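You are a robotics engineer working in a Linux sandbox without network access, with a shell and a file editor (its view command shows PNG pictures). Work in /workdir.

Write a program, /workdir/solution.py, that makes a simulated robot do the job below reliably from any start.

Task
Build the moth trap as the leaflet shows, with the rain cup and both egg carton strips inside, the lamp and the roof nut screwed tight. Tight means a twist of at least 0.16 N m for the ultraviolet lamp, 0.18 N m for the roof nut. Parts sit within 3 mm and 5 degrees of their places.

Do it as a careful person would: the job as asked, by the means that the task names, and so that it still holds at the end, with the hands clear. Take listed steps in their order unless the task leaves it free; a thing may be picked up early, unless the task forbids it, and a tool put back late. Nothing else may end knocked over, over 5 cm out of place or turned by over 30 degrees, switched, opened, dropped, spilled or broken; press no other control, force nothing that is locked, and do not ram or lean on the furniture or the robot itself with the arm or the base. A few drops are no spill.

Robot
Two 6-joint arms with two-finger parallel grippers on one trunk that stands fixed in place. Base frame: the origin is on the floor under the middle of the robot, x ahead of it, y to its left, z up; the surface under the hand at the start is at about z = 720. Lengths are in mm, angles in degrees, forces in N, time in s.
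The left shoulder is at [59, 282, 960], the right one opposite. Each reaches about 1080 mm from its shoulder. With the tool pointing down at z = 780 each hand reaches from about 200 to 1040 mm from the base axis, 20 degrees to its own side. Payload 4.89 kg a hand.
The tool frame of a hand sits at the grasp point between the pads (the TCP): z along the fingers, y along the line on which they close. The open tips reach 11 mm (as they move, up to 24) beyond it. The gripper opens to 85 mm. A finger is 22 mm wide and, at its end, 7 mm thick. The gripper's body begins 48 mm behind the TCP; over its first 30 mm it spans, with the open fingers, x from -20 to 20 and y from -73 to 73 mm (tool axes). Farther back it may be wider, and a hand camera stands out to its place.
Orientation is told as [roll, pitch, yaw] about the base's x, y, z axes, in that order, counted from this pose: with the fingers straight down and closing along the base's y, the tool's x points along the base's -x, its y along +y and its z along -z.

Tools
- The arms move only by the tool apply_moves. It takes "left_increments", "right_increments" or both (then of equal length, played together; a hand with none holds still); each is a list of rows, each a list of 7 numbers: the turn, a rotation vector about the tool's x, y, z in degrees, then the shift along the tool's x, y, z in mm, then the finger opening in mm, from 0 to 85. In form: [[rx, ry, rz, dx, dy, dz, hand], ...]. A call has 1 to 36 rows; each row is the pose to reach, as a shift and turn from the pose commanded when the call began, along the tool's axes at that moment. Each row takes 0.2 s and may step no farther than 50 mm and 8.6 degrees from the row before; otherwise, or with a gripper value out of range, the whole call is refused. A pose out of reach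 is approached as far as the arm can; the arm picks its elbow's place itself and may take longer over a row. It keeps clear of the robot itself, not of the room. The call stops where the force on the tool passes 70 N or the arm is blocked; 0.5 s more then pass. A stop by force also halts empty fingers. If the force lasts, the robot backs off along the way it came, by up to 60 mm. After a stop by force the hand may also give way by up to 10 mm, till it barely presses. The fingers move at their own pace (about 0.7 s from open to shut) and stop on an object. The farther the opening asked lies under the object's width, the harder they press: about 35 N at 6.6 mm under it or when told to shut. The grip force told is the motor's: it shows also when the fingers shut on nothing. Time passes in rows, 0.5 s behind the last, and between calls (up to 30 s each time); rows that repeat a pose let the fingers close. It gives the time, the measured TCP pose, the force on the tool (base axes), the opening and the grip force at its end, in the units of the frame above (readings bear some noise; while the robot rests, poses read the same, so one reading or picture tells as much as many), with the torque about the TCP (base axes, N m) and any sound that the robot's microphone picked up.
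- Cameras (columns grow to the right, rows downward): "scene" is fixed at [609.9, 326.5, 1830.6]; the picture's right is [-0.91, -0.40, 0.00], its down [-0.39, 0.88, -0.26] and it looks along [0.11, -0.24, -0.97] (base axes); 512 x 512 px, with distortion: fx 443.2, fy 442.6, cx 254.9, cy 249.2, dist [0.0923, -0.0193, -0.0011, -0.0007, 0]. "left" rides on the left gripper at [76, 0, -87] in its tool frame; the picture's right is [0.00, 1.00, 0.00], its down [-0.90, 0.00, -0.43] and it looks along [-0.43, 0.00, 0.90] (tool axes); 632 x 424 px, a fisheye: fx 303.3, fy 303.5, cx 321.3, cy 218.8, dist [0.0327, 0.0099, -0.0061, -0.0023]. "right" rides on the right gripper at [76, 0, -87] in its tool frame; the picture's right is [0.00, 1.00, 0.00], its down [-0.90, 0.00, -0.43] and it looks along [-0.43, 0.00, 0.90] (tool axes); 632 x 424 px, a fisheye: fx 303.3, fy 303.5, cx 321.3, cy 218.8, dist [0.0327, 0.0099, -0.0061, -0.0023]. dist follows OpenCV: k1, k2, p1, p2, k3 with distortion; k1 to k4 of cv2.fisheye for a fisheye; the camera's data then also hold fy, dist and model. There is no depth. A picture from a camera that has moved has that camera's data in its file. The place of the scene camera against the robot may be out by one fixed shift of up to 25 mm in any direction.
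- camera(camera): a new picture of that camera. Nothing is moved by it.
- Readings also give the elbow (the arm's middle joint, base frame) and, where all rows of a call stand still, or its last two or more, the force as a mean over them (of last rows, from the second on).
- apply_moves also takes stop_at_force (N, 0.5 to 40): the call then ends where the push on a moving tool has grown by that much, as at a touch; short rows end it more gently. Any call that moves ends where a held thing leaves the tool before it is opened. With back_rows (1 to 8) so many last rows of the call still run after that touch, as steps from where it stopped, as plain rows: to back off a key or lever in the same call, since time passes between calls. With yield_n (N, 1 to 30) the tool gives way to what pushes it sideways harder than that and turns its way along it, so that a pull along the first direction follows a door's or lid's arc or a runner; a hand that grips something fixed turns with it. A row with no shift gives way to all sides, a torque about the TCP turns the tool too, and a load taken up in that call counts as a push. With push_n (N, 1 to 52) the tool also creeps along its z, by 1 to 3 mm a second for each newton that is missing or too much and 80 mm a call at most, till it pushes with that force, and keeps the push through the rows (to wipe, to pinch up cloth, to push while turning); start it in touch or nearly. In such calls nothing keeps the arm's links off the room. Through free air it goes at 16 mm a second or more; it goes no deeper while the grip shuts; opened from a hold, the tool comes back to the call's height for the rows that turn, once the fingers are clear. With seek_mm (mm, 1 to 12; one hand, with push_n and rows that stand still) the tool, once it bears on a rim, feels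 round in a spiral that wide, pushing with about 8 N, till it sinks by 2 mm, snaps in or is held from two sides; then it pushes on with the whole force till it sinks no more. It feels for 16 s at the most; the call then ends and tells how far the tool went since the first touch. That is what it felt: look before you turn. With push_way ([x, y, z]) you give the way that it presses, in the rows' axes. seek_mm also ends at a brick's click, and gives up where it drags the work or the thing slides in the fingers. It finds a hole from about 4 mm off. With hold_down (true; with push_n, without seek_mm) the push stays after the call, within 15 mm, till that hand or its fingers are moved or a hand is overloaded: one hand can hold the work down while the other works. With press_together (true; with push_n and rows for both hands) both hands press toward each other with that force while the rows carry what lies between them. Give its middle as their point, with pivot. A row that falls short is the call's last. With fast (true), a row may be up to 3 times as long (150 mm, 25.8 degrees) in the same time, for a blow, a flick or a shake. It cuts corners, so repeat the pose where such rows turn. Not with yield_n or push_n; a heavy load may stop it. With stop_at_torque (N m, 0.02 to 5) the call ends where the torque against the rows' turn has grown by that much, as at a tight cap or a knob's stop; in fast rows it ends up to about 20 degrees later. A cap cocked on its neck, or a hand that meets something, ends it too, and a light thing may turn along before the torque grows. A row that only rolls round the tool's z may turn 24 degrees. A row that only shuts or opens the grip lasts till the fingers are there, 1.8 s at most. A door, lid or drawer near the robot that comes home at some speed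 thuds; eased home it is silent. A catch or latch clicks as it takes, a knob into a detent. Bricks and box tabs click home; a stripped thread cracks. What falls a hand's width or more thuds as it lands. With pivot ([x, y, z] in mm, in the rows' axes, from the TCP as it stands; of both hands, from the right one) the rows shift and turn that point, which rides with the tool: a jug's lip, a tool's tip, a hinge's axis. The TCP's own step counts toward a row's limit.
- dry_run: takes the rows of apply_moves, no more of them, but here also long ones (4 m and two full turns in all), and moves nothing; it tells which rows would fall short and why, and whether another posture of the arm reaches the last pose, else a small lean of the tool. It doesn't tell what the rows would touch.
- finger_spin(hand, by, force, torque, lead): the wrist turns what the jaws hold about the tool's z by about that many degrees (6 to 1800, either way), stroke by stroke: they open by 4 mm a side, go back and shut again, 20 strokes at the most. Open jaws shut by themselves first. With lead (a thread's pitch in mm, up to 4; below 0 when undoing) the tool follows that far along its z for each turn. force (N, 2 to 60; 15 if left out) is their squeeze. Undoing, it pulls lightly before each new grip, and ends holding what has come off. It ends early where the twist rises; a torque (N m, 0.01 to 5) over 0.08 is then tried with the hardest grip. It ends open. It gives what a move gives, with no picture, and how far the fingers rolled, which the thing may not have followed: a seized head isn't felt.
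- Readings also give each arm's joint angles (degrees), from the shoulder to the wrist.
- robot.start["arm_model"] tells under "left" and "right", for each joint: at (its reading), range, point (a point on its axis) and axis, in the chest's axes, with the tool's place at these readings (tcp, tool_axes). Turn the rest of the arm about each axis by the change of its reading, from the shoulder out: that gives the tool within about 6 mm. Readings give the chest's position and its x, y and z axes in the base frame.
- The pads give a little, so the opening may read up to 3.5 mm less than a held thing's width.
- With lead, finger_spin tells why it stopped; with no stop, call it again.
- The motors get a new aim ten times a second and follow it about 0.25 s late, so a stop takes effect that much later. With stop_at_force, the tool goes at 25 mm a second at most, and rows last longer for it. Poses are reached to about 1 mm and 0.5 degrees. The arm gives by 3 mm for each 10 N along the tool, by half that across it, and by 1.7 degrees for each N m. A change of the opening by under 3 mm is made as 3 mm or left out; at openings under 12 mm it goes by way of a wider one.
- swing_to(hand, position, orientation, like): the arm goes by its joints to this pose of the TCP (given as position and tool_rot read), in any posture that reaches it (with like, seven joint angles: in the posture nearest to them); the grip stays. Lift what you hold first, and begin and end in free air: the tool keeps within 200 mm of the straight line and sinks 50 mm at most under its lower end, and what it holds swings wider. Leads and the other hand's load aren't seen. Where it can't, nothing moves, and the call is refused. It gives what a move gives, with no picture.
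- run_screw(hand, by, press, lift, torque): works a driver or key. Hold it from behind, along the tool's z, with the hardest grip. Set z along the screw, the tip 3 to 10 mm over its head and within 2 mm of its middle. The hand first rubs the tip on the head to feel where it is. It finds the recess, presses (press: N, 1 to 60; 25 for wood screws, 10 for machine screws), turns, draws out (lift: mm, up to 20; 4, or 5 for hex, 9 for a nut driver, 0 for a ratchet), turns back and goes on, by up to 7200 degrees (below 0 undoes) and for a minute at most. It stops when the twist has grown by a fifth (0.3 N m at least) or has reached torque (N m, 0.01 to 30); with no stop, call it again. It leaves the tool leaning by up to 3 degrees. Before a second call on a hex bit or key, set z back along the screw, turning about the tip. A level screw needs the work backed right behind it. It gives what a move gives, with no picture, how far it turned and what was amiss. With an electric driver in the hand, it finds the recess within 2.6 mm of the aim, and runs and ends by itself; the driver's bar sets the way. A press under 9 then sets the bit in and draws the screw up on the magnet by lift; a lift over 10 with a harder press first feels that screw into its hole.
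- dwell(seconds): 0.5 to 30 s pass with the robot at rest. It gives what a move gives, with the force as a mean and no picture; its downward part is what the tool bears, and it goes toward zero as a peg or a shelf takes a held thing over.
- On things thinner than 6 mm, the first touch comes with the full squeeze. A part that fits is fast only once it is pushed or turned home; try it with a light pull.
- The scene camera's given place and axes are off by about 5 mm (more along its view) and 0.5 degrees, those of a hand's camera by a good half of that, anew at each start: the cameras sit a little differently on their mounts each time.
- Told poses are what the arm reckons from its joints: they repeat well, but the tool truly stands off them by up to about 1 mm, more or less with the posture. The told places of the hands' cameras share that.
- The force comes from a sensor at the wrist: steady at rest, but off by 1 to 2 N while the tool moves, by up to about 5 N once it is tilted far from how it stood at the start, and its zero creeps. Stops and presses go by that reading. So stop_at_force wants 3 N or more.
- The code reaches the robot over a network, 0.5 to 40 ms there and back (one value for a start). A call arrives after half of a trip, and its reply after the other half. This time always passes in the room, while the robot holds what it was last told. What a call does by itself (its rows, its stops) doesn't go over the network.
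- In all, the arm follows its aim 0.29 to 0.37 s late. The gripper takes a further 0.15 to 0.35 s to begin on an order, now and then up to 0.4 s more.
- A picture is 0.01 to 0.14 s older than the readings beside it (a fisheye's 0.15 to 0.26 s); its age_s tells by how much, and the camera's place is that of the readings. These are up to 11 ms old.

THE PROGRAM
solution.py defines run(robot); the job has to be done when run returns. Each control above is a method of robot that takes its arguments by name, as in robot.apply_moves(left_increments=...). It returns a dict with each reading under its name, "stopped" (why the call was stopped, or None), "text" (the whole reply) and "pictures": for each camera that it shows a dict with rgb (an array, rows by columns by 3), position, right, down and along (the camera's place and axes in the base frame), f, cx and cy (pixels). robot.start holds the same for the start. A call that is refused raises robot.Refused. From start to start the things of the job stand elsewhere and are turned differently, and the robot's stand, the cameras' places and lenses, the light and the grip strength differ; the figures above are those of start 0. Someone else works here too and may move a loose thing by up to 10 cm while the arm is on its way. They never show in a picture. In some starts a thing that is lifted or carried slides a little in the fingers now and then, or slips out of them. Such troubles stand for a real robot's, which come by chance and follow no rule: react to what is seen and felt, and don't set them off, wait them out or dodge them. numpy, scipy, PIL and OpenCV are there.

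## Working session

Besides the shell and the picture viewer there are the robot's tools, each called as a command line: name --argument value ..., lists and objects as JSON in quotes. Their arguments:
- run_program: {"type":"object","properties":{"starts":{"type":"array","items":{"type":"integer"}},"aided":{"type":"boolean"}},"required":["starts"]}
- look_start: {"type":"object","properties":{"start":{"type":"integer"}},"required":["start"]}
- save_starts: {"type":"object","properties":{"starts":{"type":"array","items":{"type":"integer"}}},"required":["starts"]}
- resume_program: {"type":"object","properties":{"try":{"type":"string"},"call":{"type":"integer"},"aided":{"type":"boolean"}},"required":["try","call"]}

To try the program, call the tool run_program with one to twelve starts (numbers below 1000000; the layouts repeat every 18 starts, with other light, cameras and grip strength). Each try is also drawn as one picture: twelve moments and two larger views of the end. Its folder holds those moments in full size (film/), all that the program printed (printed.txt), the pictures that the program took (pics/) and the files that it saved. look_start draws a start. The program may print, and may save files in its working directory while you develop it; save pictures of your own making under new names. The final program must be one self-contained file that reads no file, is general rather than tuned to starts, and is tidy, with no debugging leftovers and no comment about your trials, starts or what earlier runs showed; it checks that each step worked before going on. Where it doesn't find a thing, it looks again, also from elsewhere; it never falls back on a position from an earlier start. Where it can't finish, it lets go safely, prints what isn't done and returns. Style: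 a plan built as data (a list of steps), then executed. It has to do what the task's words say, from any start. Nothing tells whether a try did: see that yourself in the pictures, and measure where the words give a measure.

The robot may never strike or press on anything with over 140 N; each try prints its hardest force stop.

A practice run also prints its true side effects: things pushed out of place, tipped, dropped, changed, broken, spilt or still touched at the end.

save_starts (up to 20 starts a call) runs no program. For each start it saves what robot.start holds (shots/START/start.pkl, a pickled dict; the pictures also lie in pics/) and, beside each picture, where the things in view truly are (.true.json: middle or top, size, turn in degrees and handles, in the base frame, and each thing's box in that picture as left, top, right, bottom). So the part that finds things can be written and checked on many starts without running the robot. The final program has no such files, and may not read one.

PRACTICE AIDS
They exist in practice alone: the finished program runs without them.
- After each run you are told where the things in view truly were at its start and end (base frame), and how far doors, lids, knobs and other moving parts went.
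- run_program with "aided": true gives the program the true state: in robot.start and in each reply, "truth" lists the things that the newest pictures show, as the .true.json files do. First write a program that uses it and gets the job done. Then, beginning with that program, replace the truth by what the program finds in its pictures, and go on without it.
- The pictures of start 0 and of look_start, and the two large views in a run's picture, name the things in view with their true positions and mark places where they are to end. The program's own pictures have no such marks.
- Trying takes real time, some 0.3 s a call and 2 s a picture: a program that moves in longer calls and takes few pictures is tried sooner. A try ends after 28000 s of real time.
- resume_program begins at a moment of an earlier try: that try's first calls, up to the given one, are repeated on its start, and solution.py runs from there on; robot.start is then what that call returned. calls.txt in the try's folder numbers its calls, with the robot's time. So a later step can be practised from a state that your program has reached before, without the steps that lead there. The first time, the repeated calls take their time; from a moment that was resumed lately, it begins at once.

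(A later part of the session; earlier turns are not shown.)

```bash
cd /workdir && cat src/p2_vision.py
```

```text
# ---------------------------------------------------------------- seeing

TABLE_GUESS = 720.0
FIELD = (450, 1200, -700, 800)      # the stretch of the base frame that is searched: x0, x1, y0, y1
CELL = 2.5                          # mm a pixel in the maps of the table
# How far a pose may deviate in a fit: along x, y and z, and about them.
MOUNTING = np.array([3, 3, 3, 0.25, 0.25, 0.25])        # a camera from its told place
POSTURE = np.array([0.3, 0.3, 0.3, 0.03, 0.03, 0.03])   # a tool from its told pose
STANDING = np.array([30, 30, 0.1, 0.05, 0.05, 30])      # a part on a known level
UPRIGHT = np.array([30, 30, 0.6, 0.02, 0.02, 30])       # one that is seen from two sides, which tell its level
SLID = np.array([0.02, 0.02, 8, 0.02, 0.02, 0.02])      # one that may have slid down between the pads
NEAR = np.array([1, 1, 0.1, 0.05, 0.05, 1])             # one that should be where it was
LOOSE = np.array([6, 6, 6, 6, 6, 6.0])                  # one that may sit askew


class Lens:
    """What is known about a hand's camera: how it truly sits, and how the table looks in it."""

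    def __init__(self):
        self.error = np.zeros(6)
        self.table_colour = None
        self.mounts = []

    @property
    def mount(self):
        """The told pose of the camera in the tool frame, as a mean over all pictures."""
        return self.mounts[0] @ nudge(np.mean([six_of(inverse(self.mounts[0]) @ m) for m in self.mounts], axis=0))


def four_corners(hull):
    """Those four points of a convex polygon that keep most of its area."""
    while len(hull) > 4:
        before, after = np.roll(hull, 1, axis=0) - hull, np.roll(hull, -1, axis=0) - hull
        hull = np.delete(hull, np.abs(before[:, 0] * after[:, 1] - before[:, 1] * after[:, 0]).argmin(), axis=0)
    return hull


class View:
    """A picture from a hand's camera."""

    def __init__(self, picture, lens, tool, gap):
        self.rgb = np.asarray(picture['rgb'], np.float32)
        self.focal = np.array([picture['f'], picture['fy']])
        self.centre = np.array([picture['cx'], picture['cy']])
        self.dist, self.lens, self.gap = picture['dist'], lens, gap
        told = shift(*picture['position'])
        told[:3, :3] = Rotation.from_matrix(np.c_[picture['right'], picture['down'], picture['along']]).as_matrix()
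        lens.mounts.append(inverse(tool) @ told)
        self.tool = tool @ nudge(six_of(inverse(tool) @ told @ inverse(lens.mount)) / 2)
        self.told = self.tool @ lens.mount
        self.held = None            # the part that the hand held, as it was then
        self._classes = None

    @property
    def pose(self):
        return self.told @ nudge(self.lens.error)

    def pixels(self, local):
        """Where points, given in the camera's frame, lie in the picture."""
        radius = np.hypot(local[:, 0], local[:, 1]) + 1e-12
        angle = np.arctan2(radius, local[:, 2])
        bent = angle * np.polyval(np.r_[self.dist[::-1], 1], np.minimum(angle, 1.3) ** 2)
        return local[:, :2] * (bent / radius)[:, None] * self.focal + self.centre

    def project(self, points):
        return self.pixels(carried(inverse(self.pose), points))

    def shows(self, points, gripper=True):
        """Which points lie in the picture, clear of the gripper and its load."""
        uv = self.project(points)
        inside = (uv > 6).all(1) & (uv < np.array(self.rgb.shape[1::-1]) - 7).all(1)
        inside &= np.linalg.norm((uv - self.centre) / self.focal, axis=1) < 1.05
        if gripper:
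            inside &= ~hidden(self.pose[:3, 3], points, self.tool, gripper_solids(self.gap))
        if self.held:
            inside &= ~hidden(self.pose[:3, 3], points, self.held.pose, self.held.shape.solids)
        return inside

    def tones(self):
        """Warmth and greenness of each pixel."""
        log = np.log(cv2.GaussianBlur(self.rgb, (0, 0), 1.0) + 4)
        return np.dstack([log[..., 0] - log[..., 2], log[..., 1] - (log[..., 0] + log[..., 2]) / 2])

    def colour(self, name):
        """A mask of the pixels that have this colour, judged against the table's."""
        if self._classes is None:
            warm, green = np.moveaxis(self.tones() - self.lens.table_colour, 2, 0)
            self._classes = {
                'wood': (np.abs(warm) < 0.14) & (np.abs(green) < 0.06),
                'grey': (warm < -0.11) & (np.abs(green + 0.03) < 0.08),
                'green': (warm < -0.1) & (green > 0.07),
                'yellow': (warm > 0.3) & (green > 0.1),
                'red': (warm > 0.1) & (green < -0.16),
                'purple': (warm < -0.2) & (green < -0.16)}
        return self._classes[name].astype(np.float32)

    def from_above(self, z, area, colour, cell=CELL):
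        """Two maps of the level z (rows along x, columns along y): what is in view, and what has the colour."""
        step = 4 * cell
        x, y = np.arange(area[0] + step / 2, area[1], step), np.arange(area[2] + step / 2, area[3], step)
        points = np.c_[np.repeat(x, len(y)), np.tile(y, len(x)), np.full(len(x) * len(y), z)]
        coarse = np.c_[self.project(points), self.shows(points)].reshape(len(x), len(y), 3).astype(np.float32)
        u, v, seen = cv2.split(cv2.resize(coarse, None, fx=4, fy=4, interpolation=cv2.INTER_LINEAR))
        seen = (seen > 0.9).astype(np.float32)
        return seen, seen * cv2.remap(self.colour(colour), u, v, cv2.INTER_LINEAR)

    def even_patches(self):
        """The corners, as x / z and y / z in the camera's frame, of four-cornered patches of even shade."""
        log = np.log(cv2.GaussianBlur(self.rgb, (0, 0), 1.4) + 12)
        slope = np.linalg.norm(np.dstack(np.gradient(log, axis=(0, 1))), axis=2)
        matrix = np.r_[np.c_[np.diag(self.focal), self.centre], [[0, 0, 1]]]
        for limit in (0.012, 0.02, 0.035, 0.06):
            even = cv2.morphologyEx(np.uint8(slope < limit), cv2.MORPH_OPEN, np.ones((5, 5), np.uint8))
            for contour in cv2.findContours(even, cv2.RETR_LIST, cv2.CHAIN_APPROX_NONE)[0]:
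                if 300 < -cv2.contourArea(contour, True) < 40000:
                    outline = cv2.fisheye.undistortPoints(np.float32(contour), matrix, np.array(self.dist))
                    quad = four_corners(cv2.convexHull(outline)[:, 0])
                    area = cv2.contourArea(outline)
                    if len(quad) == 4 and 0.8 < area / cv2.contourArea(quad) < 1.25:
                        area += 2.5 * cv2.arcLength(quad, True) / self.focal[0]     # the edges are blurred into it
                        yield quad.mean(0) + (quad - quad.mean(0)) * math.sqrt(area / cv2.contourArea(quad))

    def edges_near(self, edges, pose, span):
        """For each edge sample: the best picture edge within span pixels, its normal and its strength."""
        points = carried(pose, edges[:, :3])
        uv = self.project(points)
        tangent = self.project(points + 0.1 * edges[:, 3:6] @ pose[:3, :3].T) - uv
        tangent /= np.linalg.norm(tangent, axis=1, keepdims=True) + 1e-12
        normal = np.c_[-tangent[:, 1], tangent[:, 0]]
        outward = self.project(points + 0.1 * edges[:, 6:9] @ pose[:3, :3].T) - uv
        normal *= np.where((outward * normal).sum(1) < 0, -1, 1)[:, None]
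        steps = np.arange(-span - 3, span + 3.01, 0.5)
        profile = 0
        for side in (-1.5, -0.5, 0.5, 1.5):
            at = (uv[:, None] + steps[None, :, None] * normal[:, None] + side * tangent[:, None]).astype(np.float32)
            profile = profile + cv2.remap(self.rgb, at[..., 0], at[..., 1], cv2.INTER_LINEAR) / 4
        slope = np.linalg.norm(gaussian_filter1d(profile, 1.4, axis=1, order=1), axis=2)
        log_slope = gaussian_filter1d(np.log(profile + 12), 1.4, axis=1, order=1)
        strength = np.einsum('nsc,nkc->nsk', -log_slope, CUES[edges[:, 9].astype(int)]).max(2)
        peak = (slope >= np.roll(slope, 1, 1)) & (slope >= np.roll(slope, -1, 1)) & (np.abs(steps) <= span)
        strength = np.where(peak, strength, 0)
        rows = np.arange(len(edges))
        best = (np.sqrt(np.maximum(strength, 0)) * np.exp(-0.7 * (steps / span) ** 2)).argmax(1).clip(1, len(steps) - 2)
        before, top, after = slope[rows, best - 1], slope[rows, best], slope[rows, best + 1]
        offset = steps[best] + (0.25 * (before - after) / np.minimum(before - 2 * top + after, -1e-6)).clip(-0.3, 0.3)
        return uv + offset[:, None] * normal, normal, strength[rows, best]


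@dataclass
class Match:
    """The edge samples of one part that were paired with edges in one picture."""
    view: View
    points: np.ndarray
    found: np.ndarray
    normals: np.ndarray
    expected: int

    def misses(self, pose):
        """Pixels by which the samples miss their edges, for this pose of the part in the camera's frame."""
        return ((self.view.pixels(carried(pose, self.points)) - self.found) * self.normals).sum(1)

    def slopes(self, pose_at):
        """Misses, and how they change with the six numbers that pose_at takes."""
        base = self.misses(pose_at(np.zeros(6)))
        return base, np.stack([(self.misses(pose_at(0.01 * e)) - base) / 0.01 for e in np.eye(6)], 1)


def match(view, shape, pose, span, others=()):
    """Pairs the edges of a part, as far as they are in view, with those in the picture."""
    eye = view.pose[:3, 3]
    edges = shape.edges(carried(inverse(pose), eye))
    points = carried(pose, edges[:, :3])
    seen = view.shows(points, shape is not PADS) & ~hidden(eye, points, pose, shape.solids)
    for other in others:
        if seen.any():
            seen &= ~hidden(eye, points, other.pose, other.shape.solids)
    edges = edges[seen]
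    if not len(edges):
        return Match(view, edges[:, :3], edges[:, :2], edges[:, :2], 0)
    found, normals, strength = view.edges_near(edges, pose, span)
    clear = strength > 0.006
    return Match(view, edges[clear, :3], found[clear], normals[clear], len(edges))


def robust_step(misses, slopes, scale, prior, offset, trust=1.0):
    """One Gauss-Newton step that discounts outliers."""
    step = np.zeros(len(prior))
    for _ in range(6):
        weight = trust / (1 + ((misses + slopes @ step) / scale) ** 2) ** 2
        information = slopes.T @ (slopes * weight[:, None]) + np.diag(prior ** -2.0)
        step = -np.linalg.solve(information, slopes.T @ (weight * misses) + offset / prior ** 2)
    return step


@dataclass
class Fit:
    shape: Shape
    pose: np.ndarray
    expected: int               # edge samples in view
    count: int                  # those of them that were found where they belong

    @property
    def support(self):
        return self.count / max(1, self.expected)

    @property
    def good(self):
        return self.support > self.shape.proof and self.count >= 16

    @property
    def score(self):
        return self.support * math.sqrt(self.count)


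def fit(views, shape, guess, freedom=STANDING, span=8, others=()):
    """The pose near the guess at which the part's edges lie on those in the pictures."""
    offset = np.zeros(6)
    for width in [w for w in (24, 16, 12, 8, 8, 5, 5, 3.5) if w <= span] + [2.5, 2.5]:
        matches = [match(view, shape, guess @ nudge(offset), width, others) for view in views]
        terms = [m.slopes(lambda d, m=m: inverse(m.view.pose) @ guess @ nudge(offset + d)) for m in matches]
        misses, slopes = np.concatenate([t[0] for t in terms]), np.vstack([t[1] for t in terms])
        step = robust_step(misses, slopes, width / 2, freedom, offset)
        offset = offset + step
    count = int((np.abs(misses + slopes @ step) < 1.0).sum())
    return Fit(shape, guess @ nudge(offset), sum(m.expected for m in matches), count)


def outline_mask(shape, yaw, margin, size):
    """The part's outline from above, widened by a margin, on a map of size by size pixels."""
    x, y = (np.indices((size, size)) - size // 2) * CELL
    return (level_distance(shape.half, np.dstack([x, y]) @ turn(z=yaw)[:2, :2]) <= margin).astype(np.float32)


def candidates(views, shape, z, area, count, others):
    """Upright poses with the foot at z where the colours suggest such a part, best first."""
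    x, y = np.arange(area[0] + CELL / 2, area[1], CELL), np.arange(area[2] + CELL / 2, area[3], CELL)
    weights, filled = 0, 0
    for view in views:
        seen, coloured = np.min([view.from_above(z + level, area, shape.colour) for level in shape.levels], axis=0)
        eye = view.pose[:3, 3]
        weight = ((1 + ((x[:, None] - eye[0]) ** 2 + (y - eye[1]) ** 2) / (eye[2] - z) ** 2) ** -2).astype(np.float32)
        weights, filled = weights + weight * seen, filled + weight * coloured
    filled = filled / np.maximum(weights, 1e-9)
    empty = (weights > 0) - filled
    size = 2 * int((np.linalg.norm(shape.half) + 24) / CELL) + 1
    yaws = np.arange(0, shape.period, 6.0) if shape.period else [0.0]
    scores = []
    for yaw in yaws:
        core = outline_mask(shape, yaw, 1.0, size)
        ring = outline_mask(shape, yaw, 18, size) - outline_mask(shape, yaw, 6, size)
        inside, around = [cv2.filter2D(m, -1, k / k.sum(), borderType=cv2.BORDER_CONSTANT)
                          for m, k in ((filled, core), (empty, ring))]
        scores.append(inside * around ** 3)
    best, which = np.max(scores, 0), np.argmax(scores, 0)
    for other in others:
        if not other.fitted or (other.shape is TUB and z < other.pose[2, 3] + 15):
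            best[np.hypot(x[:, None] - other.pose[0, 3], y - other.pose[1, 3]) < max(min(other.shape.half), 16) + 6] = 0
    poses = []
    while len(poses) < count and best.max() > 0.06:
        i, j = np.unravel_index(best.argmax(), best.shape)
        poses.append(upright(x[i], y[j], z, yaws[which[i, j]]))
        best[np.hypot(x[:, None] - x[i], y - y[j]) < max(22, 0.8 * max(shape.half))] = 0
    return poses


def share_in_view(view, shape, pose):
    return view.shows(carried(pose, shape.edges(carried(inverse(pose), view.pose[:3, 3]))[:, :3])).mean()


def best_views(views, shape, pose, count):
    """Those views that show the part whole and from near."""
    return sorted(views, key=lambda v: -share_in_view(v, shape, pose) ** 2 / np.linalg.norm((v.pose - pose)[:3, 3]))[:count]


def detect(views, shape, z, area=FIELD, count=1, others=()):
    """Fits of up to count such parts that stand with their feet at z, best first."""
    fits = []
    for guess in candidates(views, shape, z, area, 2 * count + 2, others):
        chosen = best_views(views, shape, guess, 3)
        tries = [fit(chosen, shape, guess @ shift(*offset), STANDING, 8, others) for offset in ((0, 0), (-7, 0), (7, 0), (0, -7), (0, 7))]
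        found = max(tries, key=lambda f: f.support)
        if found.good and apart(found.pose, guess) < 18 and max(share_in_view(v, shape, guess) for v in chosen) > 0.6:
            fits.append(found)
    kept = [other for other in others if other.shape is shape]
    known = len(kept)
    for found in sorted(fits, key=lambda f: -f.score):
        if all(level_distance(shape.half, (inverse(k.pose) @ found.pose)[:3, 3]) > 10 for k in kept):
            kept.append(found)
    return kept[known:known + count]


class Backdrop:
    """A picture cast onto the table's level: 1 where it shows an unknown thing of a part's colour,
    -1 where it shows something else, and 0 where it cannot tell."""
    CELL = 1.25

    def __init__(self, view, shape, table, area, others, bare):
        seen, coloured = view.from_above(table, area, shape.colour, self.CELL)
        self.eye, self.corner = view.pose[:3, 3], np.array([area[0], area[2], table]) + [self.CELL / 2, self.CELL / 2, 0]
        cells = np.indices(seen[::2, ::2].shape).reshape(2, -1).T * 2 * self.CELL
        points = self.corner + np.c_[cells, np.zeros(len(cells))]
        known = np.any([hidden(self.eye, points, o.pose, grown(o.shape.solids, 2)) for o in others], axis=0)
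        plain = ~known & (bare(points) | (shape.colour != 'grey'))
        plain = cv2.resize(plain.reshape(seen[::2, ::2].shape).astype(np.float32), seen.shape[::-1])
        self.map = coloured * (plain if shape.colour == 'grey' else 1) - (seen - coloured) * plain

    def spots(self, size, count):
        """Places on the table where the picture shows most of such a thing, each with how much."""
        heat = cv2.GaussianBlur(self.map.clip(0, 1), (0, 0), size / self.CELL)
        for _ in range(count):
            i, j = np.unravel_index(heat.argmax(), heat.shape)
            yield heat[i, j], self.corner + [i * self.CELL, j * self.CELL, 0]
            cv2.circle(heat, (int(j), int(i)), int(3 * size / self.CELL), 0, -1)

    def cast(self, points, z):
        """Where the lines of sight through the points meet this level."""
        return self.eye + (points - self.eye) * ((self.eye[2] - z) / (self.eye[2] - points[..., 2:]))

    def covered(self, points):
        """The sum of the map over the outline of these points."""
        cells = (self.cast(points, self.corner[2]) - self.corner)[:, :2] / self.CELL
        low = np.maximum(cells.min(0).astype(int), 0)
        patch = self.map[low[0]:max(0, int(cells[:, 0].max()) + 2), low[1]:max(0, int(cells[:, 1].max()) + 2)]
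        if not patch.size:
            return 0.0
        outline = cv2.convexHull((16 * (cells - low)[:, ::-1]).astype(np.int32))
        return float((patch * cv2.fillConvexPoly(np.zeros(patch.shape, np.uint8), outline, 1, cv2.LINE_4, 4)).sum())


def poses_by_outline(backdrops, shape, table):
    """Poses, in any attitude, in which the part's outline covers what the backdrops show, best first."""
    random = np.random.default_rng(0)
    hull = corners(shape.coloured or shape.solids)
    middle = (hull.max(0) + hull.min(0)) / 2
    hull, whole = hull - middle, corners(shape.solids) - middle

    def rated(pose):
        pose[2, 3] += max(0, table - carried(pose, whole)[:, 2].min())
        return sum(backdrop.covered(carried(pose, hull)) for backdrop in backdrops), pose

    size = np.ptp(hull, axis=0).mean() / 3
    spots = sorted([(*spot, backdrop) for backdrop in backdrops for spot in backdrop.spots(size, 2)], key=lambda s: -s[0])
    results = []
    for _, spot, backdrop in [spot for spot in spots if spot[0] > 0.12][:4]:
        tries = []
        for attitude in Rotation.random(250, random).as_matrix():
            pose, z = np.eye(4), table - (whole @ attitude[2]).min() + max(0, random.uniform(-60, 60))
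            pose[:3, :3], pose[:3, 3] = attitude, backdrop.cast(spot, z)
            tries.append(rated(pose))
        for best in sorted(tries, key=lambda t: -t[0])[:4]:
            for spread in np.geomspace(1, 0.1, 260):
                change = random.normal(size=6) * spread * [size, size, size, 25, 25, 25] * (random.random(6) < 0.5)
                best = max(best, rated(best[1] @ nudge(change)), key=lambda t: t[0])
            results.append(best)
    return [pose @ shift(*-middle) for _, pose in sorted(results, key=lambda t: -t[0])]


def detect_fallen(views, shape, table, area, others, bare):
    """Fits of a part that may lie in any attitude; bare tells which points are over the table."""
    if shape is VANE:
        return detect_vanes(views, table, others, bare)
    backdrops = [Backdrop(view, shape, table, area, others, bare) for view in views]
    hull = corners(shape.coloured or shape.solids)
    middle = (hull.max(0) + hull.min(0)) / 2
    turns = {STRIP: [turn(x=angle) for angle in range(0, 360, 90)],
             LID: [turn(x=flip) @ turn(z=spin) for flip in (0, 180) for spin in range(0, 90, 15)]}.get(shape, [turn(), turn(x=180)])
    least = 0.25 * np.prod(np.sort(np.ptp(hull, axis=0))[1:]) / Backdrop.CELL ** 2
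    fits = []
    for guess in [pose @ shift(*middle) @ t @ shift(*-middle) for pose in poses_by_outline(backdrops, shape, table)[:8] for t in turns]:
        if guess[2, 2] > 0 or shape is not LID:
            rough = fit(views, shape, guess, 2 * LOOSE, 8, others)
            if rough.support > 0.3 and sum(b.covered(carried(rough.pose, hull)) for b in backdrops) > least * len(views):
                fits.append(fit(views, shape, rough.pose, LOOSE, 5, others))
    return [f for f in fits if f.good and f.count > 60 and Part(shape, f.pose).bottom > table - 6 and bare(Part(shape, f.pose).middle)]


def poses_by_face(views):
    """Poses in which a vane's face would show as one of the even patches in the views."""
    face = np.array([[-1, 0, 0], [1, 0, 0], [1, 0, 1], [-1, 0, 1]]) * [VANE.half[0], 0, VANE.height]
    for view in views:
        for quad in [np.roll(quad, first, axis=0) for quad in view.even_patches() for first in (0, 1)]:
            _, spins, places, misses = cv2.solvePnPGeneric(face, quad, np.eye(3), None, flags=cv2.SOLVEPNP_IPPE)
            for spin, place, miss in zip(spins, places, misses):
                if miss * view.focal[0] < 5:
                    yield view.pose @ nudge(np.r_[place[:, 0], np.degrees(spin[:, 0])])


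def detect_vanes(views, table, others, bare):
    """Fits of a vane that may lie in any attitude."""
    def possible(pose, leeway):
        vane = Part(VANE, pose)
        return (-leeway < vane.bottom - table < 110 and bare(vane.middle)
                and all(np.linalg.norm(vane.middle - other.middle) > 28 for other in others if other.shape is VANE))
    rough = [fit(views, VANE, guess, 2 * LOOSE, 12, others) for guess in poses_by_face(views) if possible(guess, 25)]
    fits = [fit(views, VANE, found.pose, LOOSE, 5, others) for found in rough if found.support > 0.45]
    return [found for found in fits if found.support > 0.78 and found.count > 120 and possible(found.pose, 4)]


def learn_table_colour(views):
    """The commonest warm tone at the table's level is the table's."""
    x, y = np.meshgrid(np.arange(620, 1050, 8.0), np.arange(-450, 550, 8.0))
    points = np.c_[x.ravel(), y.ravel(), np.full(x.size, TABLE_GUESS)]
    tones = []
    for view in views:
        u, v = view.project(points)[view.shows(points)].round().astype(int).T
        tones.append(view.tones()[v, u])
    tones = np.vstack(tones)
    tone = np.median(tones[tones[:, 0] > np.percentile(tones[:, 0], 35)], axis=0)
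    views[0].lens.table_colour = np.median(tones[np.abs(tones[:, 0] - tone[0]) < 0.06], axis=0)


def find_pads(views):
    """A first measure of how one hand's camera sits, from where it shows the open finger pads."""
    lens, prior = views[0].lens, MOUNTING * [1, 1, 1, 0.1, 0.1, 0.1]
    tries = []
    for start in ((0, 0, 0), (0, -4, 0), (0, 4, 0), (-4, 0, 0), (4, 0, 0), (0, 0, -6), (0, 0, 6)):
        lens.error = np.r_[start, 0, 0, 0].astype(float)
        for width in (16, 12, 8, 5, 3.5, 2.5):
            terms = [match(view, PADS, view.tool, width).slopes(
                lambda d, view=view: inverse(view.told @ nudge(lens.error + d)) @ view.tool) for view in views]
            misses, slopes = np.concatenate([t[0] for t in terms]), np.vstack([t[1] for t in terms])
            lens.error = lens.error + robust_step(misses, slopes, width / 2, prior, lens.error)
        tries.append(((np.abs(misses) < 0.7).sum(), lens.error))
    lens.error = max(tries, key=lambda t: t[0])[1]


def calibrate(views, parts, table):
    """Works out how one hand's camera sits, from its finger pads and from parts that it saw from
    several sides.  Gives the height of the table."""
    lens = views[0].lens
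    feet = [upright(*p.pose[:2, 3], table + p.shape.stands, yaw_of(p.pose)) for p in parts]
    prior = np.r_[MOUNTING, np.tile(POSTURE, len(views)), np.tile(STANDING, len(parts)), 3]
    state = np.zeros(len(prior))
    blocks = state[:-1].reshape(-1, 6)      # the camera, each view's posture, each part; then the table
    blocks[0] = lens.error
    for width in (5, 3.5, 2.5, 2, 2):
        rows = []
        for i, view in enumerate(views, 1):
            pads = match(view, PADS, view.tool, width)
            miss, slope = pads.slopes(lambda d: inverse(view.told @ nudge(blocks[0] + d)) @ view.tool)
            rows.append(np.c_[miss, np.ones(len(miss)), slope, np.zeros((len(miss), len(state) - 6))])
            for j, (part, foot) in enumerate(zip(parts, feet), 1 + len(views)):
                def seen(camera=0.0, posture=0.0, place=0.0):
                    eye = view.tool @ nudge(blocks[i] + posture) @ inverse(view.tool) @ view.told @ nudge(blocks[0] + camera)
                    return inverse(eye) @ shift(z=state[-1]) @ foot @ nudge(blocks[j] + place)
                pairs = match(view, part.shape, view.pose @ seen(), width, [p for p in parts if p is not part])
                if len(pairs.points) >= 12:
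                    slope = np.zeros((len(pairs.points), len(blocks), 6))
                    for k, name in ((0, 'camera'), (i, 'posture'), (j, 'place')):
                        miss, slope[:, k] = pairs.slopes(lambda d: seen(**{name: d}))
                    rows.append(np.c_[miss, np.full(len(miss), 0.3), slope.reshape(len(miss), -1), slope[:, j, 2]])
        rows = np.vstack(rows)
        state += robust_step(rows[:, 0], rows[:, 2:], width / 2, prior, state, rows[:, 1])
        lens.error = blocks[0].copy()
    return table + state[-1]
```

```bash
cd /workdir && cat src/p3_hand.py src/p4_bench.py
```

```text
# ---------------------------------------------------------------- moving

MOST_STRETCH, MOST_ROLL = 808, 165  # what is asked at most of an arm's two long links, and of its wrist
MOST_LEAN, MOST_ROWS = 58, 36       # of the tool; of a call


class Hand:
    """One arm with its gripper and camera."""

    def __init__(self, robot, side):
        self.robot, self.side = robot, side
        self.sign = 1 if side == 'left' else -1
        self.shoulder = np.array([60.0, 420.0 * self.sign, 960.0])     # on the axis of its first joint
        self.lens = Lens()
        self.load = None            # the part that it holds
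        self.grasp = None           # that part's pose in the tool frame
        self.grasp_seen = None      # and the pose that its edges show there
        self.opening = 85.0         # the opening last asked for
        self.read(robot.start)

    def read(self, reply):
        roll, pitch, yaw = reply[self.side + '_tool_rot']
        self.pose = upright(*reply[self.side + '_position'], yaw) @ turn(y=pitch) @ turn(x=roll) @ TOOL_DOWN
        self.gap = reply[self.side + '_finger_gap']
        self.grip_force = reply[self.side + '_finger_force']
        self.force = np.array(reply[self.side + '_force'])
        self.torque = np.array(reply[self.side + '_torque'])
        self.stopped = reply.get('stopped')
        if self.load:
            self.load.pose = self.pose @ self.grasp

    def call(self, control, **arguments):
        try:
            reply = getattr(self.robot, control)(**arguments)
        except self.robot.Refused as refusal:
            raise Trouble(f'the robot refused {control}: {refusal}') from refusal
        self.read(reply)
        if self.load and (self.grip_force < 4 or self.gap < 0.4 * self.load.grip.width):
            part, self.load = self.load, None
            part.fallen = True
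            raise Lost(part, 'slipped out of the fingers')
        return reply

    def note_slide(self, drop):
        """Notes that the load hangs so much lower in the fingers than it did."""
        slide = inverse(self.pose) @ shift(z=-drop) @ self.pose
        self.grasp, self.grasp_seen = slide @ self.grasp, slide @ self.grasp_seen
        self.load.pose = self.pose @ self.grasp

    def posture(self, pose):
        """How far the arm is stretched and the wrist is rolled at this pose of the tool."""
        along = pose[:3, 2]
        wrist = pose[:3, 3] - 242 * along - self.shoulder
        heading = math.atan2(wrist[1], wrist[0]) + self.sign * math.asin(min(1, 138 / math.hypot(*wrist[:2])))
        sideways = np.array([-math.sin(heading), math.cos(heading), 0])
        ahead = np.cross(along, sideways)
        ahead /= np.linalg.norm(ahead)
        roll = math.atan2(np.cross(ahead, pose[:3, 0]) @ along, -ahead @ pose[:3, 0])
        return np.linalg.norm(wrist + 138 * self.sign * sideways - 100 * ahead), math.degrees(roll)

    def reaches(self, pose, spare=0):
        stretch, roll = self.posture(pose)
        return stretch <= MOST_STRETCH - spare and abs(roll) <= MOST_ROLL - spare

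    def drawn_in(self, pose, most=MOST_STRETCH):
        """The pose, shifted level towards the shoulder as far as the arm needs."""
        way = (self.shoulder - pose[:3, 3]) * [1, 1, 0]
        for _ in range(100):
            if self.posture(pose)[0] <= most:
                break
            pose = shift(*(4 * way / np.linalg.norm(way))) @ pose
        return pose

    def path(self, target, step):
        """Poses on the way to the target: straight as far as the arm reaches, and turning as the wrist allows."""
        start = self.pose
        (stretch, roll), (last_stretch, last_roll) = self.posture(start), self.posture(target)
        swing = yaw_of(target) - yaw_of(start)
        swing += 360 * round((last_roll - roll - swing) / 360)
        lean, way = six_of(inverse(start) @ turn(z=-swing) @ target)[3:], target[:3, 3] - start[:3, 3]

        def pose_at(share):
            pose = turn(z=share * swing) @ start @ turn(*(share * lean))
            pose[:3, 3] = start[:3, 3] + share * way
            return self.drawn_in(pose, max(MOST_STRETCH, stretch, last_stretch) + 2)
        count = max(1, math.ceil(np.linalg.norm(way) / step), math.ceil((abs(swing) + np.linalg.norm(lean)) / 8))
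        for count in range(count, 4 * count, 2):
            poses = [pose_at(share) for share in np.arange(count + 1) / count]
            if np.linalg.norm(np.diff(np.array(poses)[:, :3, 3], axis=0), axis=1).max() < 49:
                break
        return poses[1:]

    def play(self, poses, **options):
        """Runs through the poses in one call."""
        steps = [six_of(inverse(self.pose) @ pose) for pose in poses]
        rows = [[*map(float, step[3:]), *map(float, step[:3]), float(self.opening)] for step in steps]
        return self.call('apply_moves', **{self.side + '_increments': rows}, **options)

    def move(self, target, step=45.0, **options):
        """Goes straight to the target; tells whether it went all the way."""
        for _ in range(8):
            poses = self.path(target, step)
            self.play((poses + [target])[:MOST_ROWS], **options)
            if self.stopped or len(poses) < MOST_ROWS:
                break
        return not self.stopped

    def go(self, target, step=45.0, **options):
        """Goes straight to the target, which must lie in free air."""
        for _ in range(2):
            if not self.move(target, step, **options):
                raise Trouble(f'the {self.side} arm was stopped: {self.stopped}')
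            if np.linalg.norm((self.pose - target)[:3, 3]) < 4:
                return
        raise Trouble(f'the {self.side} arm fell short of its aim')

    def rise(self, height, step=30.0):
        self.go(self.drawn_in(shift(z=height) @ self.pose), step)

    def set_opening(self, opening):
        self.opening = opening
        self.play([self.pose] * 2)

    def look(self):
        picture = self.robot.camera(camera=self.side)['pictures'][self.side]
        return View(picture, self.lens, self.pose, self.gap)


# ---------------------------------------------------------------- the bench and what stands on it

KIT = ((TUB, 1), (LID, 1), (ROOF, 1), (CUP, 1), (NUT, 1), (LAMP, 1), (STRIP, 2))
# Places to look from, for the left hand (mirrored for the right): x, y, z, yaw, lean.
SURVEY = ((680, 340, 1020, 0, 2), (790, 330, 1000, 85, -8), (790, 330, 1000, -85, 0), (700, 70, 1000, 0, 0))
LOOKOUTS = ((870, 150, 980, -20, 8), (900, 420, 980, 0, 8), (640, 480, 1000, 10, -12), (620, 200, 1000, -15, -12),
            (760, 0, 1000, -60, -5), (820, 520, 1000, 70, -5))


def standing(pose, z):
    """The pose, set upright with its foot at z."""
    return upright(pose[0, 3], pose[1, 3], z, yaw_of(pose))


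class Bench:
    """The two hands, and what is known about the parts on the table."""

    def __init__(self, robot):
        self.hands = [Hand(robot, 'left'), Hand(robot, 'right')]
        self.parts = []
        self.table = TABLE_GUESS
        self.table_room = None      # map: how far each spot of the table is from its edge or from foreign things

    def loose(self, shape):
        return [part for part in self.parts if part.shape is shape and not part.fitted]

    def fitted(self, shape):
        return [part for part in self.parts if part.shape is shape and part.fitted]

    def besides(self, *parts):
        """The other parts that stand on the table or sit in the trap."""
        held = [hand.load for hand in self.hands]
        return [part for part in self.parts if part not in parts and part not in held and not part.fallen]

    def travel(self, hand, target):
        """Takes the hand to the target, high enough to clear what stands near its way."""
        for other in self.hands:
            home = tool_pose(480, 500 * other.sign, 1020, 0)
            if other is not hand and other.sign * (other.pose[1, 3] - target[1, 3]) < 480 and apart(other.pose, home) > 20:
                self.cruise(other, home)
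        self.cruise(hand, target)

    def clear_level(self, hand, way, lean=0.0):
        """How high the tool must be at these places for it and its load to clear what stands there."""
        zones = [(140, -40), (80, tip_reach(hand.gap))]         # how far each part of the hand reaches out, and down
        if max(lean, tilt_of(hand.pose)) > 26:
            zones += [(140, 15), (300, -60)]
        if hand.load:
            points = carried(hand.grasp, corners(hand.load.shape.solids))
            if hand.load.fallen:
                zones.append(np.linalg.norm(points, axis=1).max() + [14, 0])
            else:
                zones.append((np.linalg.norm(hand.load.shape.half) + 14, hand.pose[2, 3] - hand.load.bottom))
        level = self.table + max(hang for _, hang in zones) + 12
        for part in self.besides():
            distance = level_distance(part.shape.half, carried(inverse(part.pose), way)).min()
            level = max([level] + [part.top + hang + 18 for radius, hang in zones if distance < radius])
        return level

    def cruise(self, hand, target):
        way = np.array([hand.pose] + hand.path(target, 15))[:, :3, 3]
        level = max(way[0, 2], way[-1, 2], self.clear_level(hand, way, tilt_of(target)))
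        step = 25 if hand.load else 45
        if level > way[0, 2] + 4:
            hand.rise(level - way[0, 2], step)
        if level > way[-1, 2] + 4:
            hand.go(hand.drawn_in(shift(z=level - way[-1, 2]) @ target), step)
        hand.go(target, step)

    def look_from(self, hand, place):
        x, y, z, yaw, lean = place
        self.travel(hand, hand.drawn_in(tool_pose(x, y * hand.sign, z, yaw * hand.sign, lean)))
        return hand.look()

    def spot(self, views, shape, count=1, area=FIELD):
        """Adds up to count parts of this kind that the views show standing on the table."""
        z = self.table + shape.stands
        fits = detect(views, shape, z, area, count, self.parts)
        self.parts += [Part(shape, standing(found.pose, z)) for found in fits]
        return len(fits)

    def spot_rack(self, views, lamp):
        """Adds the rack and its vanes, which stand in a row beside the lamp."""
        z = self.table + VANE.stands
        guesses = [upright(*lamp.pose[:2, 3], z, yaw) @ shift(y=-RACK_SOCKET) for yaw in range(0, 360, 4)]
        found = max((fit(best_views(views, ROW, guess, 2), ROW, guess, STANDING, 5, [lamp]) for guess in guesses),
                    key=lambda f: f.support * f.score)
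        if found.good and apart(found.pose @ shift(y=RACK_SOCKET), lamp.pose) < 8:
            self.parts += [Part(VANE, standing(found.pose, z) @ shift(y=y)) for y in RACK_SLOTS]
            self.parts.append(Part(RACK, standing(found.pose, self.table)))

    def spot_kit(self, views):
        """Adds what the views show of the parts that are still missing; tells whether all are known."""
        for shape, count in KIT:
            if len(self.loose(shape)) < count:
                self.spot(views, shape, count - len(self.loose(shape)))
        if self.loose(LAMP) and not self.loose(RACK):
            self.spot_rack(views, self.loose(LAMP)[0])
        return bool(self.loose(RACK)) and all(len(self.loose(shape)) == count for shape, count in KIT)

    def survey(self):
        """Looks over the table, finds the parts and works out how the cameras sit."""
        views = {hand: [self.look_from(hand, place) for place in SURVEY] for hand in self.hands}
        for own in views.values():
            learn_table_colour(own)
            find_pads(own)
        every = [view for own in views.values() for view in own]
        self.spot_kit(every)
        marks = [part for part in self.parts if part.shape in (TUB, LID, ROOF, CUP, NUT, LAMP)]
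        self.table = np.mean([calibrate(own, marks, self.table) for own in views.values()])
        for part in self.parts:
            part.pose = standing(part.pose, self.table + part.shape.stands)
        for place, hand in [(place, hand) for place in LOOKOUTS for hand in self.hands]:
            if self.spot_kit(every):
                break
            every.append(self.look_from(hand, place))
        self.map_table(every)

    def map_table(self, views):
        """Maps the table: the wide, smooth stretch of its colour, with the gaps that the parts leave in it."""
        speck, bulge = np.ones((9, 9), np.uint8), np.ones((21, 121), np.uint8)
        masks = [np.uint8(view.from_above(self.table, FIELD, 'wood')[1] > 0.5) for view in views]
        wood = np.max([cv2.morphologyEx(mask, cv2.MORPH_OPEN, speck) for mask in masks], axis=0)
        cells = np.dstack([*(np.indices(wood.shape) + 0.5) * CELL, np.zeros(wood.shape)]) + [FIELD[0], FIELD[2], 0]
        for part in self.parts:
            wood |= level_distance(part.shape.half, carried(inverse(part.pose), cells)) < 15 + 0.25 * part.shape.height
        wood = cv2.morphologyEx(wood, cv2.MORPH_CLOSE, speck)
        wood &= cv2.morphologyEx(np.uint8(binary_fill_holes(wood)), cv2.MORPH_OPEN, bulge)
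        self.table_room = cv2.distanceTransform(wood, cv2.DIST_L2, 5) * CELL

    def on_table(self, points):
        """How far the points are from the table's edge and from foreign things."""
        cells = ((points[..., :2] - [FIELD[0], FIELD[2]]) / CELL).astype(int).clip(0, np.array(self.table_room.shape) - 1)
        return self.table_room[cells[..., 0], cells[..., 1]]

    def find(self, shape):
        """A loose part of this kind; if none is known, it is looked for from one place after another."""
        views = []
        for place, hand in [(place, hand) for place in LOOKOUTS + SURVEY for hand in self.hands]:
            if self.loose(shape):
                break
            views.append(self.look_from(hand, place))
            self.spot(views, shape)
        if not self.loose(shape):
            raise Trouble(f'the {shape.name} was not found')
        return self.loose(shape)[0]

    def nearest_hand(self, pose):
        return min(self.hands, key=lambda hand: math.hypot(*(pose[:2, 3] - hand.shoulder[:2])))

    def look_round(self, x, y, height):
        """Three views of a place, from different sides."""
        hand, views = self.nearest_hand(shift(x, y)), []
        hand.opening = 85
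        for swing in (0, 70, -70):
            tool = hand.drawn_in(tool_pose(x, y, self.table + height, math.degrees(math.atan2(y - hand.shoulder[1], x)) + swing))
            self.travel(hand, hand.drawn_in(shift(z=max(0, self.clear_level(hand, tool[None, :3, 3]) - tool[2, 3])) @ tool))
            views.append(hand.look())
        return views

    def find_standing(self, views, part, area):
        """The best fit of a lost part that stands upright: where it was before, on the table or on another part."""
        others = self.besides(part)
        before = fit(views, part.shape, part.pose if part.fitted else part.origin, NEAR, 5, others)
        fits = [before] if before.good and before.expected > 80 else []
        if part.shape is not VANE:
            fits += detect(views, part.shape, part.pose[2, 3] if part.fitted else self.table, area, 1, others)
            for under in [other for other in others if other.shape.deck and not part.fitted]:
                on_top = detect(views, part.shape, under.pose[2, 3] + under.shape.deck, area, 1, self.besides(part, under))
                fits += [f for f in on_top if level_distance(under.shape.half, (inverse(under.pose) @ f.pose)[:3, 3]) < 0]
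        return max(fits, key=lambda f: f.score, default=None)

    def locate(self, views, part, x, y):
        """Finds a lost part in the views of a place, standing or fallen; tells whether it was there."""
        area, others = (x - 240, x + 240, y - 240, y + 240), self.besides(part)
        stands = self.find_standing(views, part, area)
        if not part.fitted and not (stands and stands.support > part.shape.proof + 0.2):
            fits = detect_fallen(views, part.shape, self.table, area, others, lambda points: self.on_table(points) > 2)
            lies = max(fits, key=lambda f: f.score, default=None)
            if lies and not (stands and stands.score > 0.85 * lies.score):
                part.pose, part.lost, part.fallen = lies.pose, False, True
                if part.shape is VANE and tilt_of(part.pose) < 3 and abs(part.bottom - self.table - VANE.stands) < 3:
                    part.pose, part.fallen = upright(*part.middle[:2], self.table + VANE.stands, yaw_of(part.pose)), False
                return True
        if stands:
            self.shift_part(part, standing(stands.pose, stands.pose[2, 3]))
            part.lost = part.fallen = False
        return bool(stands)

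    def search(self, part):
        """Looks for a lost part, first where it was last seen and then all over the table; gives the views of it."""
        last = part.middle[:2]
        elsewhere = sorted(lattice((700, 900), (-380, 480), spacing=290), key=lambda place: np.linalg.norm(place - last))
        if not (part.fitted or part.fallen):
            part.origin, part.fallen = part.pose, True
        for x, y in [last] + elsewhere:
            views = self.look_round(x, y, 185 + part.shape.half[0])
            if self.locate(views, part, x, y):
                return views
        raise Lost(part, 'was not found again')

    def shift_part(self, part, pose):
        """Notes a new pose for a part; what is fitted to it goes along."""
        change = pose @ inverse(part.pose)
        for moved in [p for p in self.parts if p.fitted] if part.fitted else [part]:
            moved.pose = change @ moved.pose

    def look(self, hand):
        """Takes a picture, and measures in it whether the hand's load has slid."""
        view = hand.look()
        if hand.load and hand.load.shape is not VANE and not hand.load.fallen:      # a vane is seen edge on
            seen = view.tool @ hand.grasp_seen
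            fits = [fit([view], hand.load.shape, shift(z=-drop) @ seen, SLID, 3.5, self.besides()) for drop in range(0, 16, 2)]
            found = max(fits, key=lambda f: f.score)
            drop = seen[2, 3] - found.pose[2, 3]
            if drop > 1.5 and found.good and (found.score > 1.1 * fits[0].score or seen[2, 3] - fits[0].pose[2, 3] > 1.5):
                hand.note_slide(drop)
        if hand.load:
            view.held = Part(hand.load.shape, hand.load.pose)
        return view

    def look_down_on(self, hand, part, tool, aside=0.0):
        """Looks at a part with the hand turned and as high as at this pose, but with the camera
        over the part's middle, or so far beside it, as nearly as the arm can."""
        way = (part.pose - tool @ hand.lens.mount)[:3, 3] * [1, 1, 0]
        sideways = tool[:3, 1] * math.copysign(aside, tool[:3, 1] @ (hand.shoulder - tool[:3, 3]))
        tool = hand.drawn_in(shift(*(way + sideways)) @ tool)
        self.travel(hand, hand.drawn_in(shift(z=max(0, self.clear_level(hand, tool[None, :3, 3]) - tool[2, 3])) @ tool))
        return self.look(hand)

    def refine(self, views, part):
        """Measures a part closely from two sides; tells whether it stands where it was last seen."""
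        others = self.besides(part)
        near = fit(views[-1:], part.shape, part.pose, UPRIGHT, 5, others)
        if near.expected > 40 and near.support < part.shape.proof - 0.12:
            return False
        found = fit(views, part.shape, part.pose, UPRIGHT, 3.5, others)
        if found.good:
            self.shift_part(part, standing(found.pose, found.pose[2, 3]))
        return found.good

    def follow(self, view, part):
        """Measures a part that someone may have moved; tells how far it is from where it was last seen."""
        before, others = part.pose, self.besides(part)
        found = fit([view], part.shape, before, UPRIGHT, 8, others)
        if found.support < 0.75:
            x, y, z = before[:3, 3]
            for elsewhere in detect([view], part.shape, z, (x - 160, x + 160, y - 160, y + 160), 1, others):
                if elsewhere.score > 1.15 * found.score:
                    found = elsewhere
        if not found.good:
            raise Lost(part, 'is not where it was')
        yaw = yaw_of(before) + wrap(yaw_of(found.pose) - yaw_of(before), part.shape.period or 360)
        self.shift_part(part, upright(*found.pose[:2, 3], before[2, 3], yaw))
        return apart(before, part.pose)
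```

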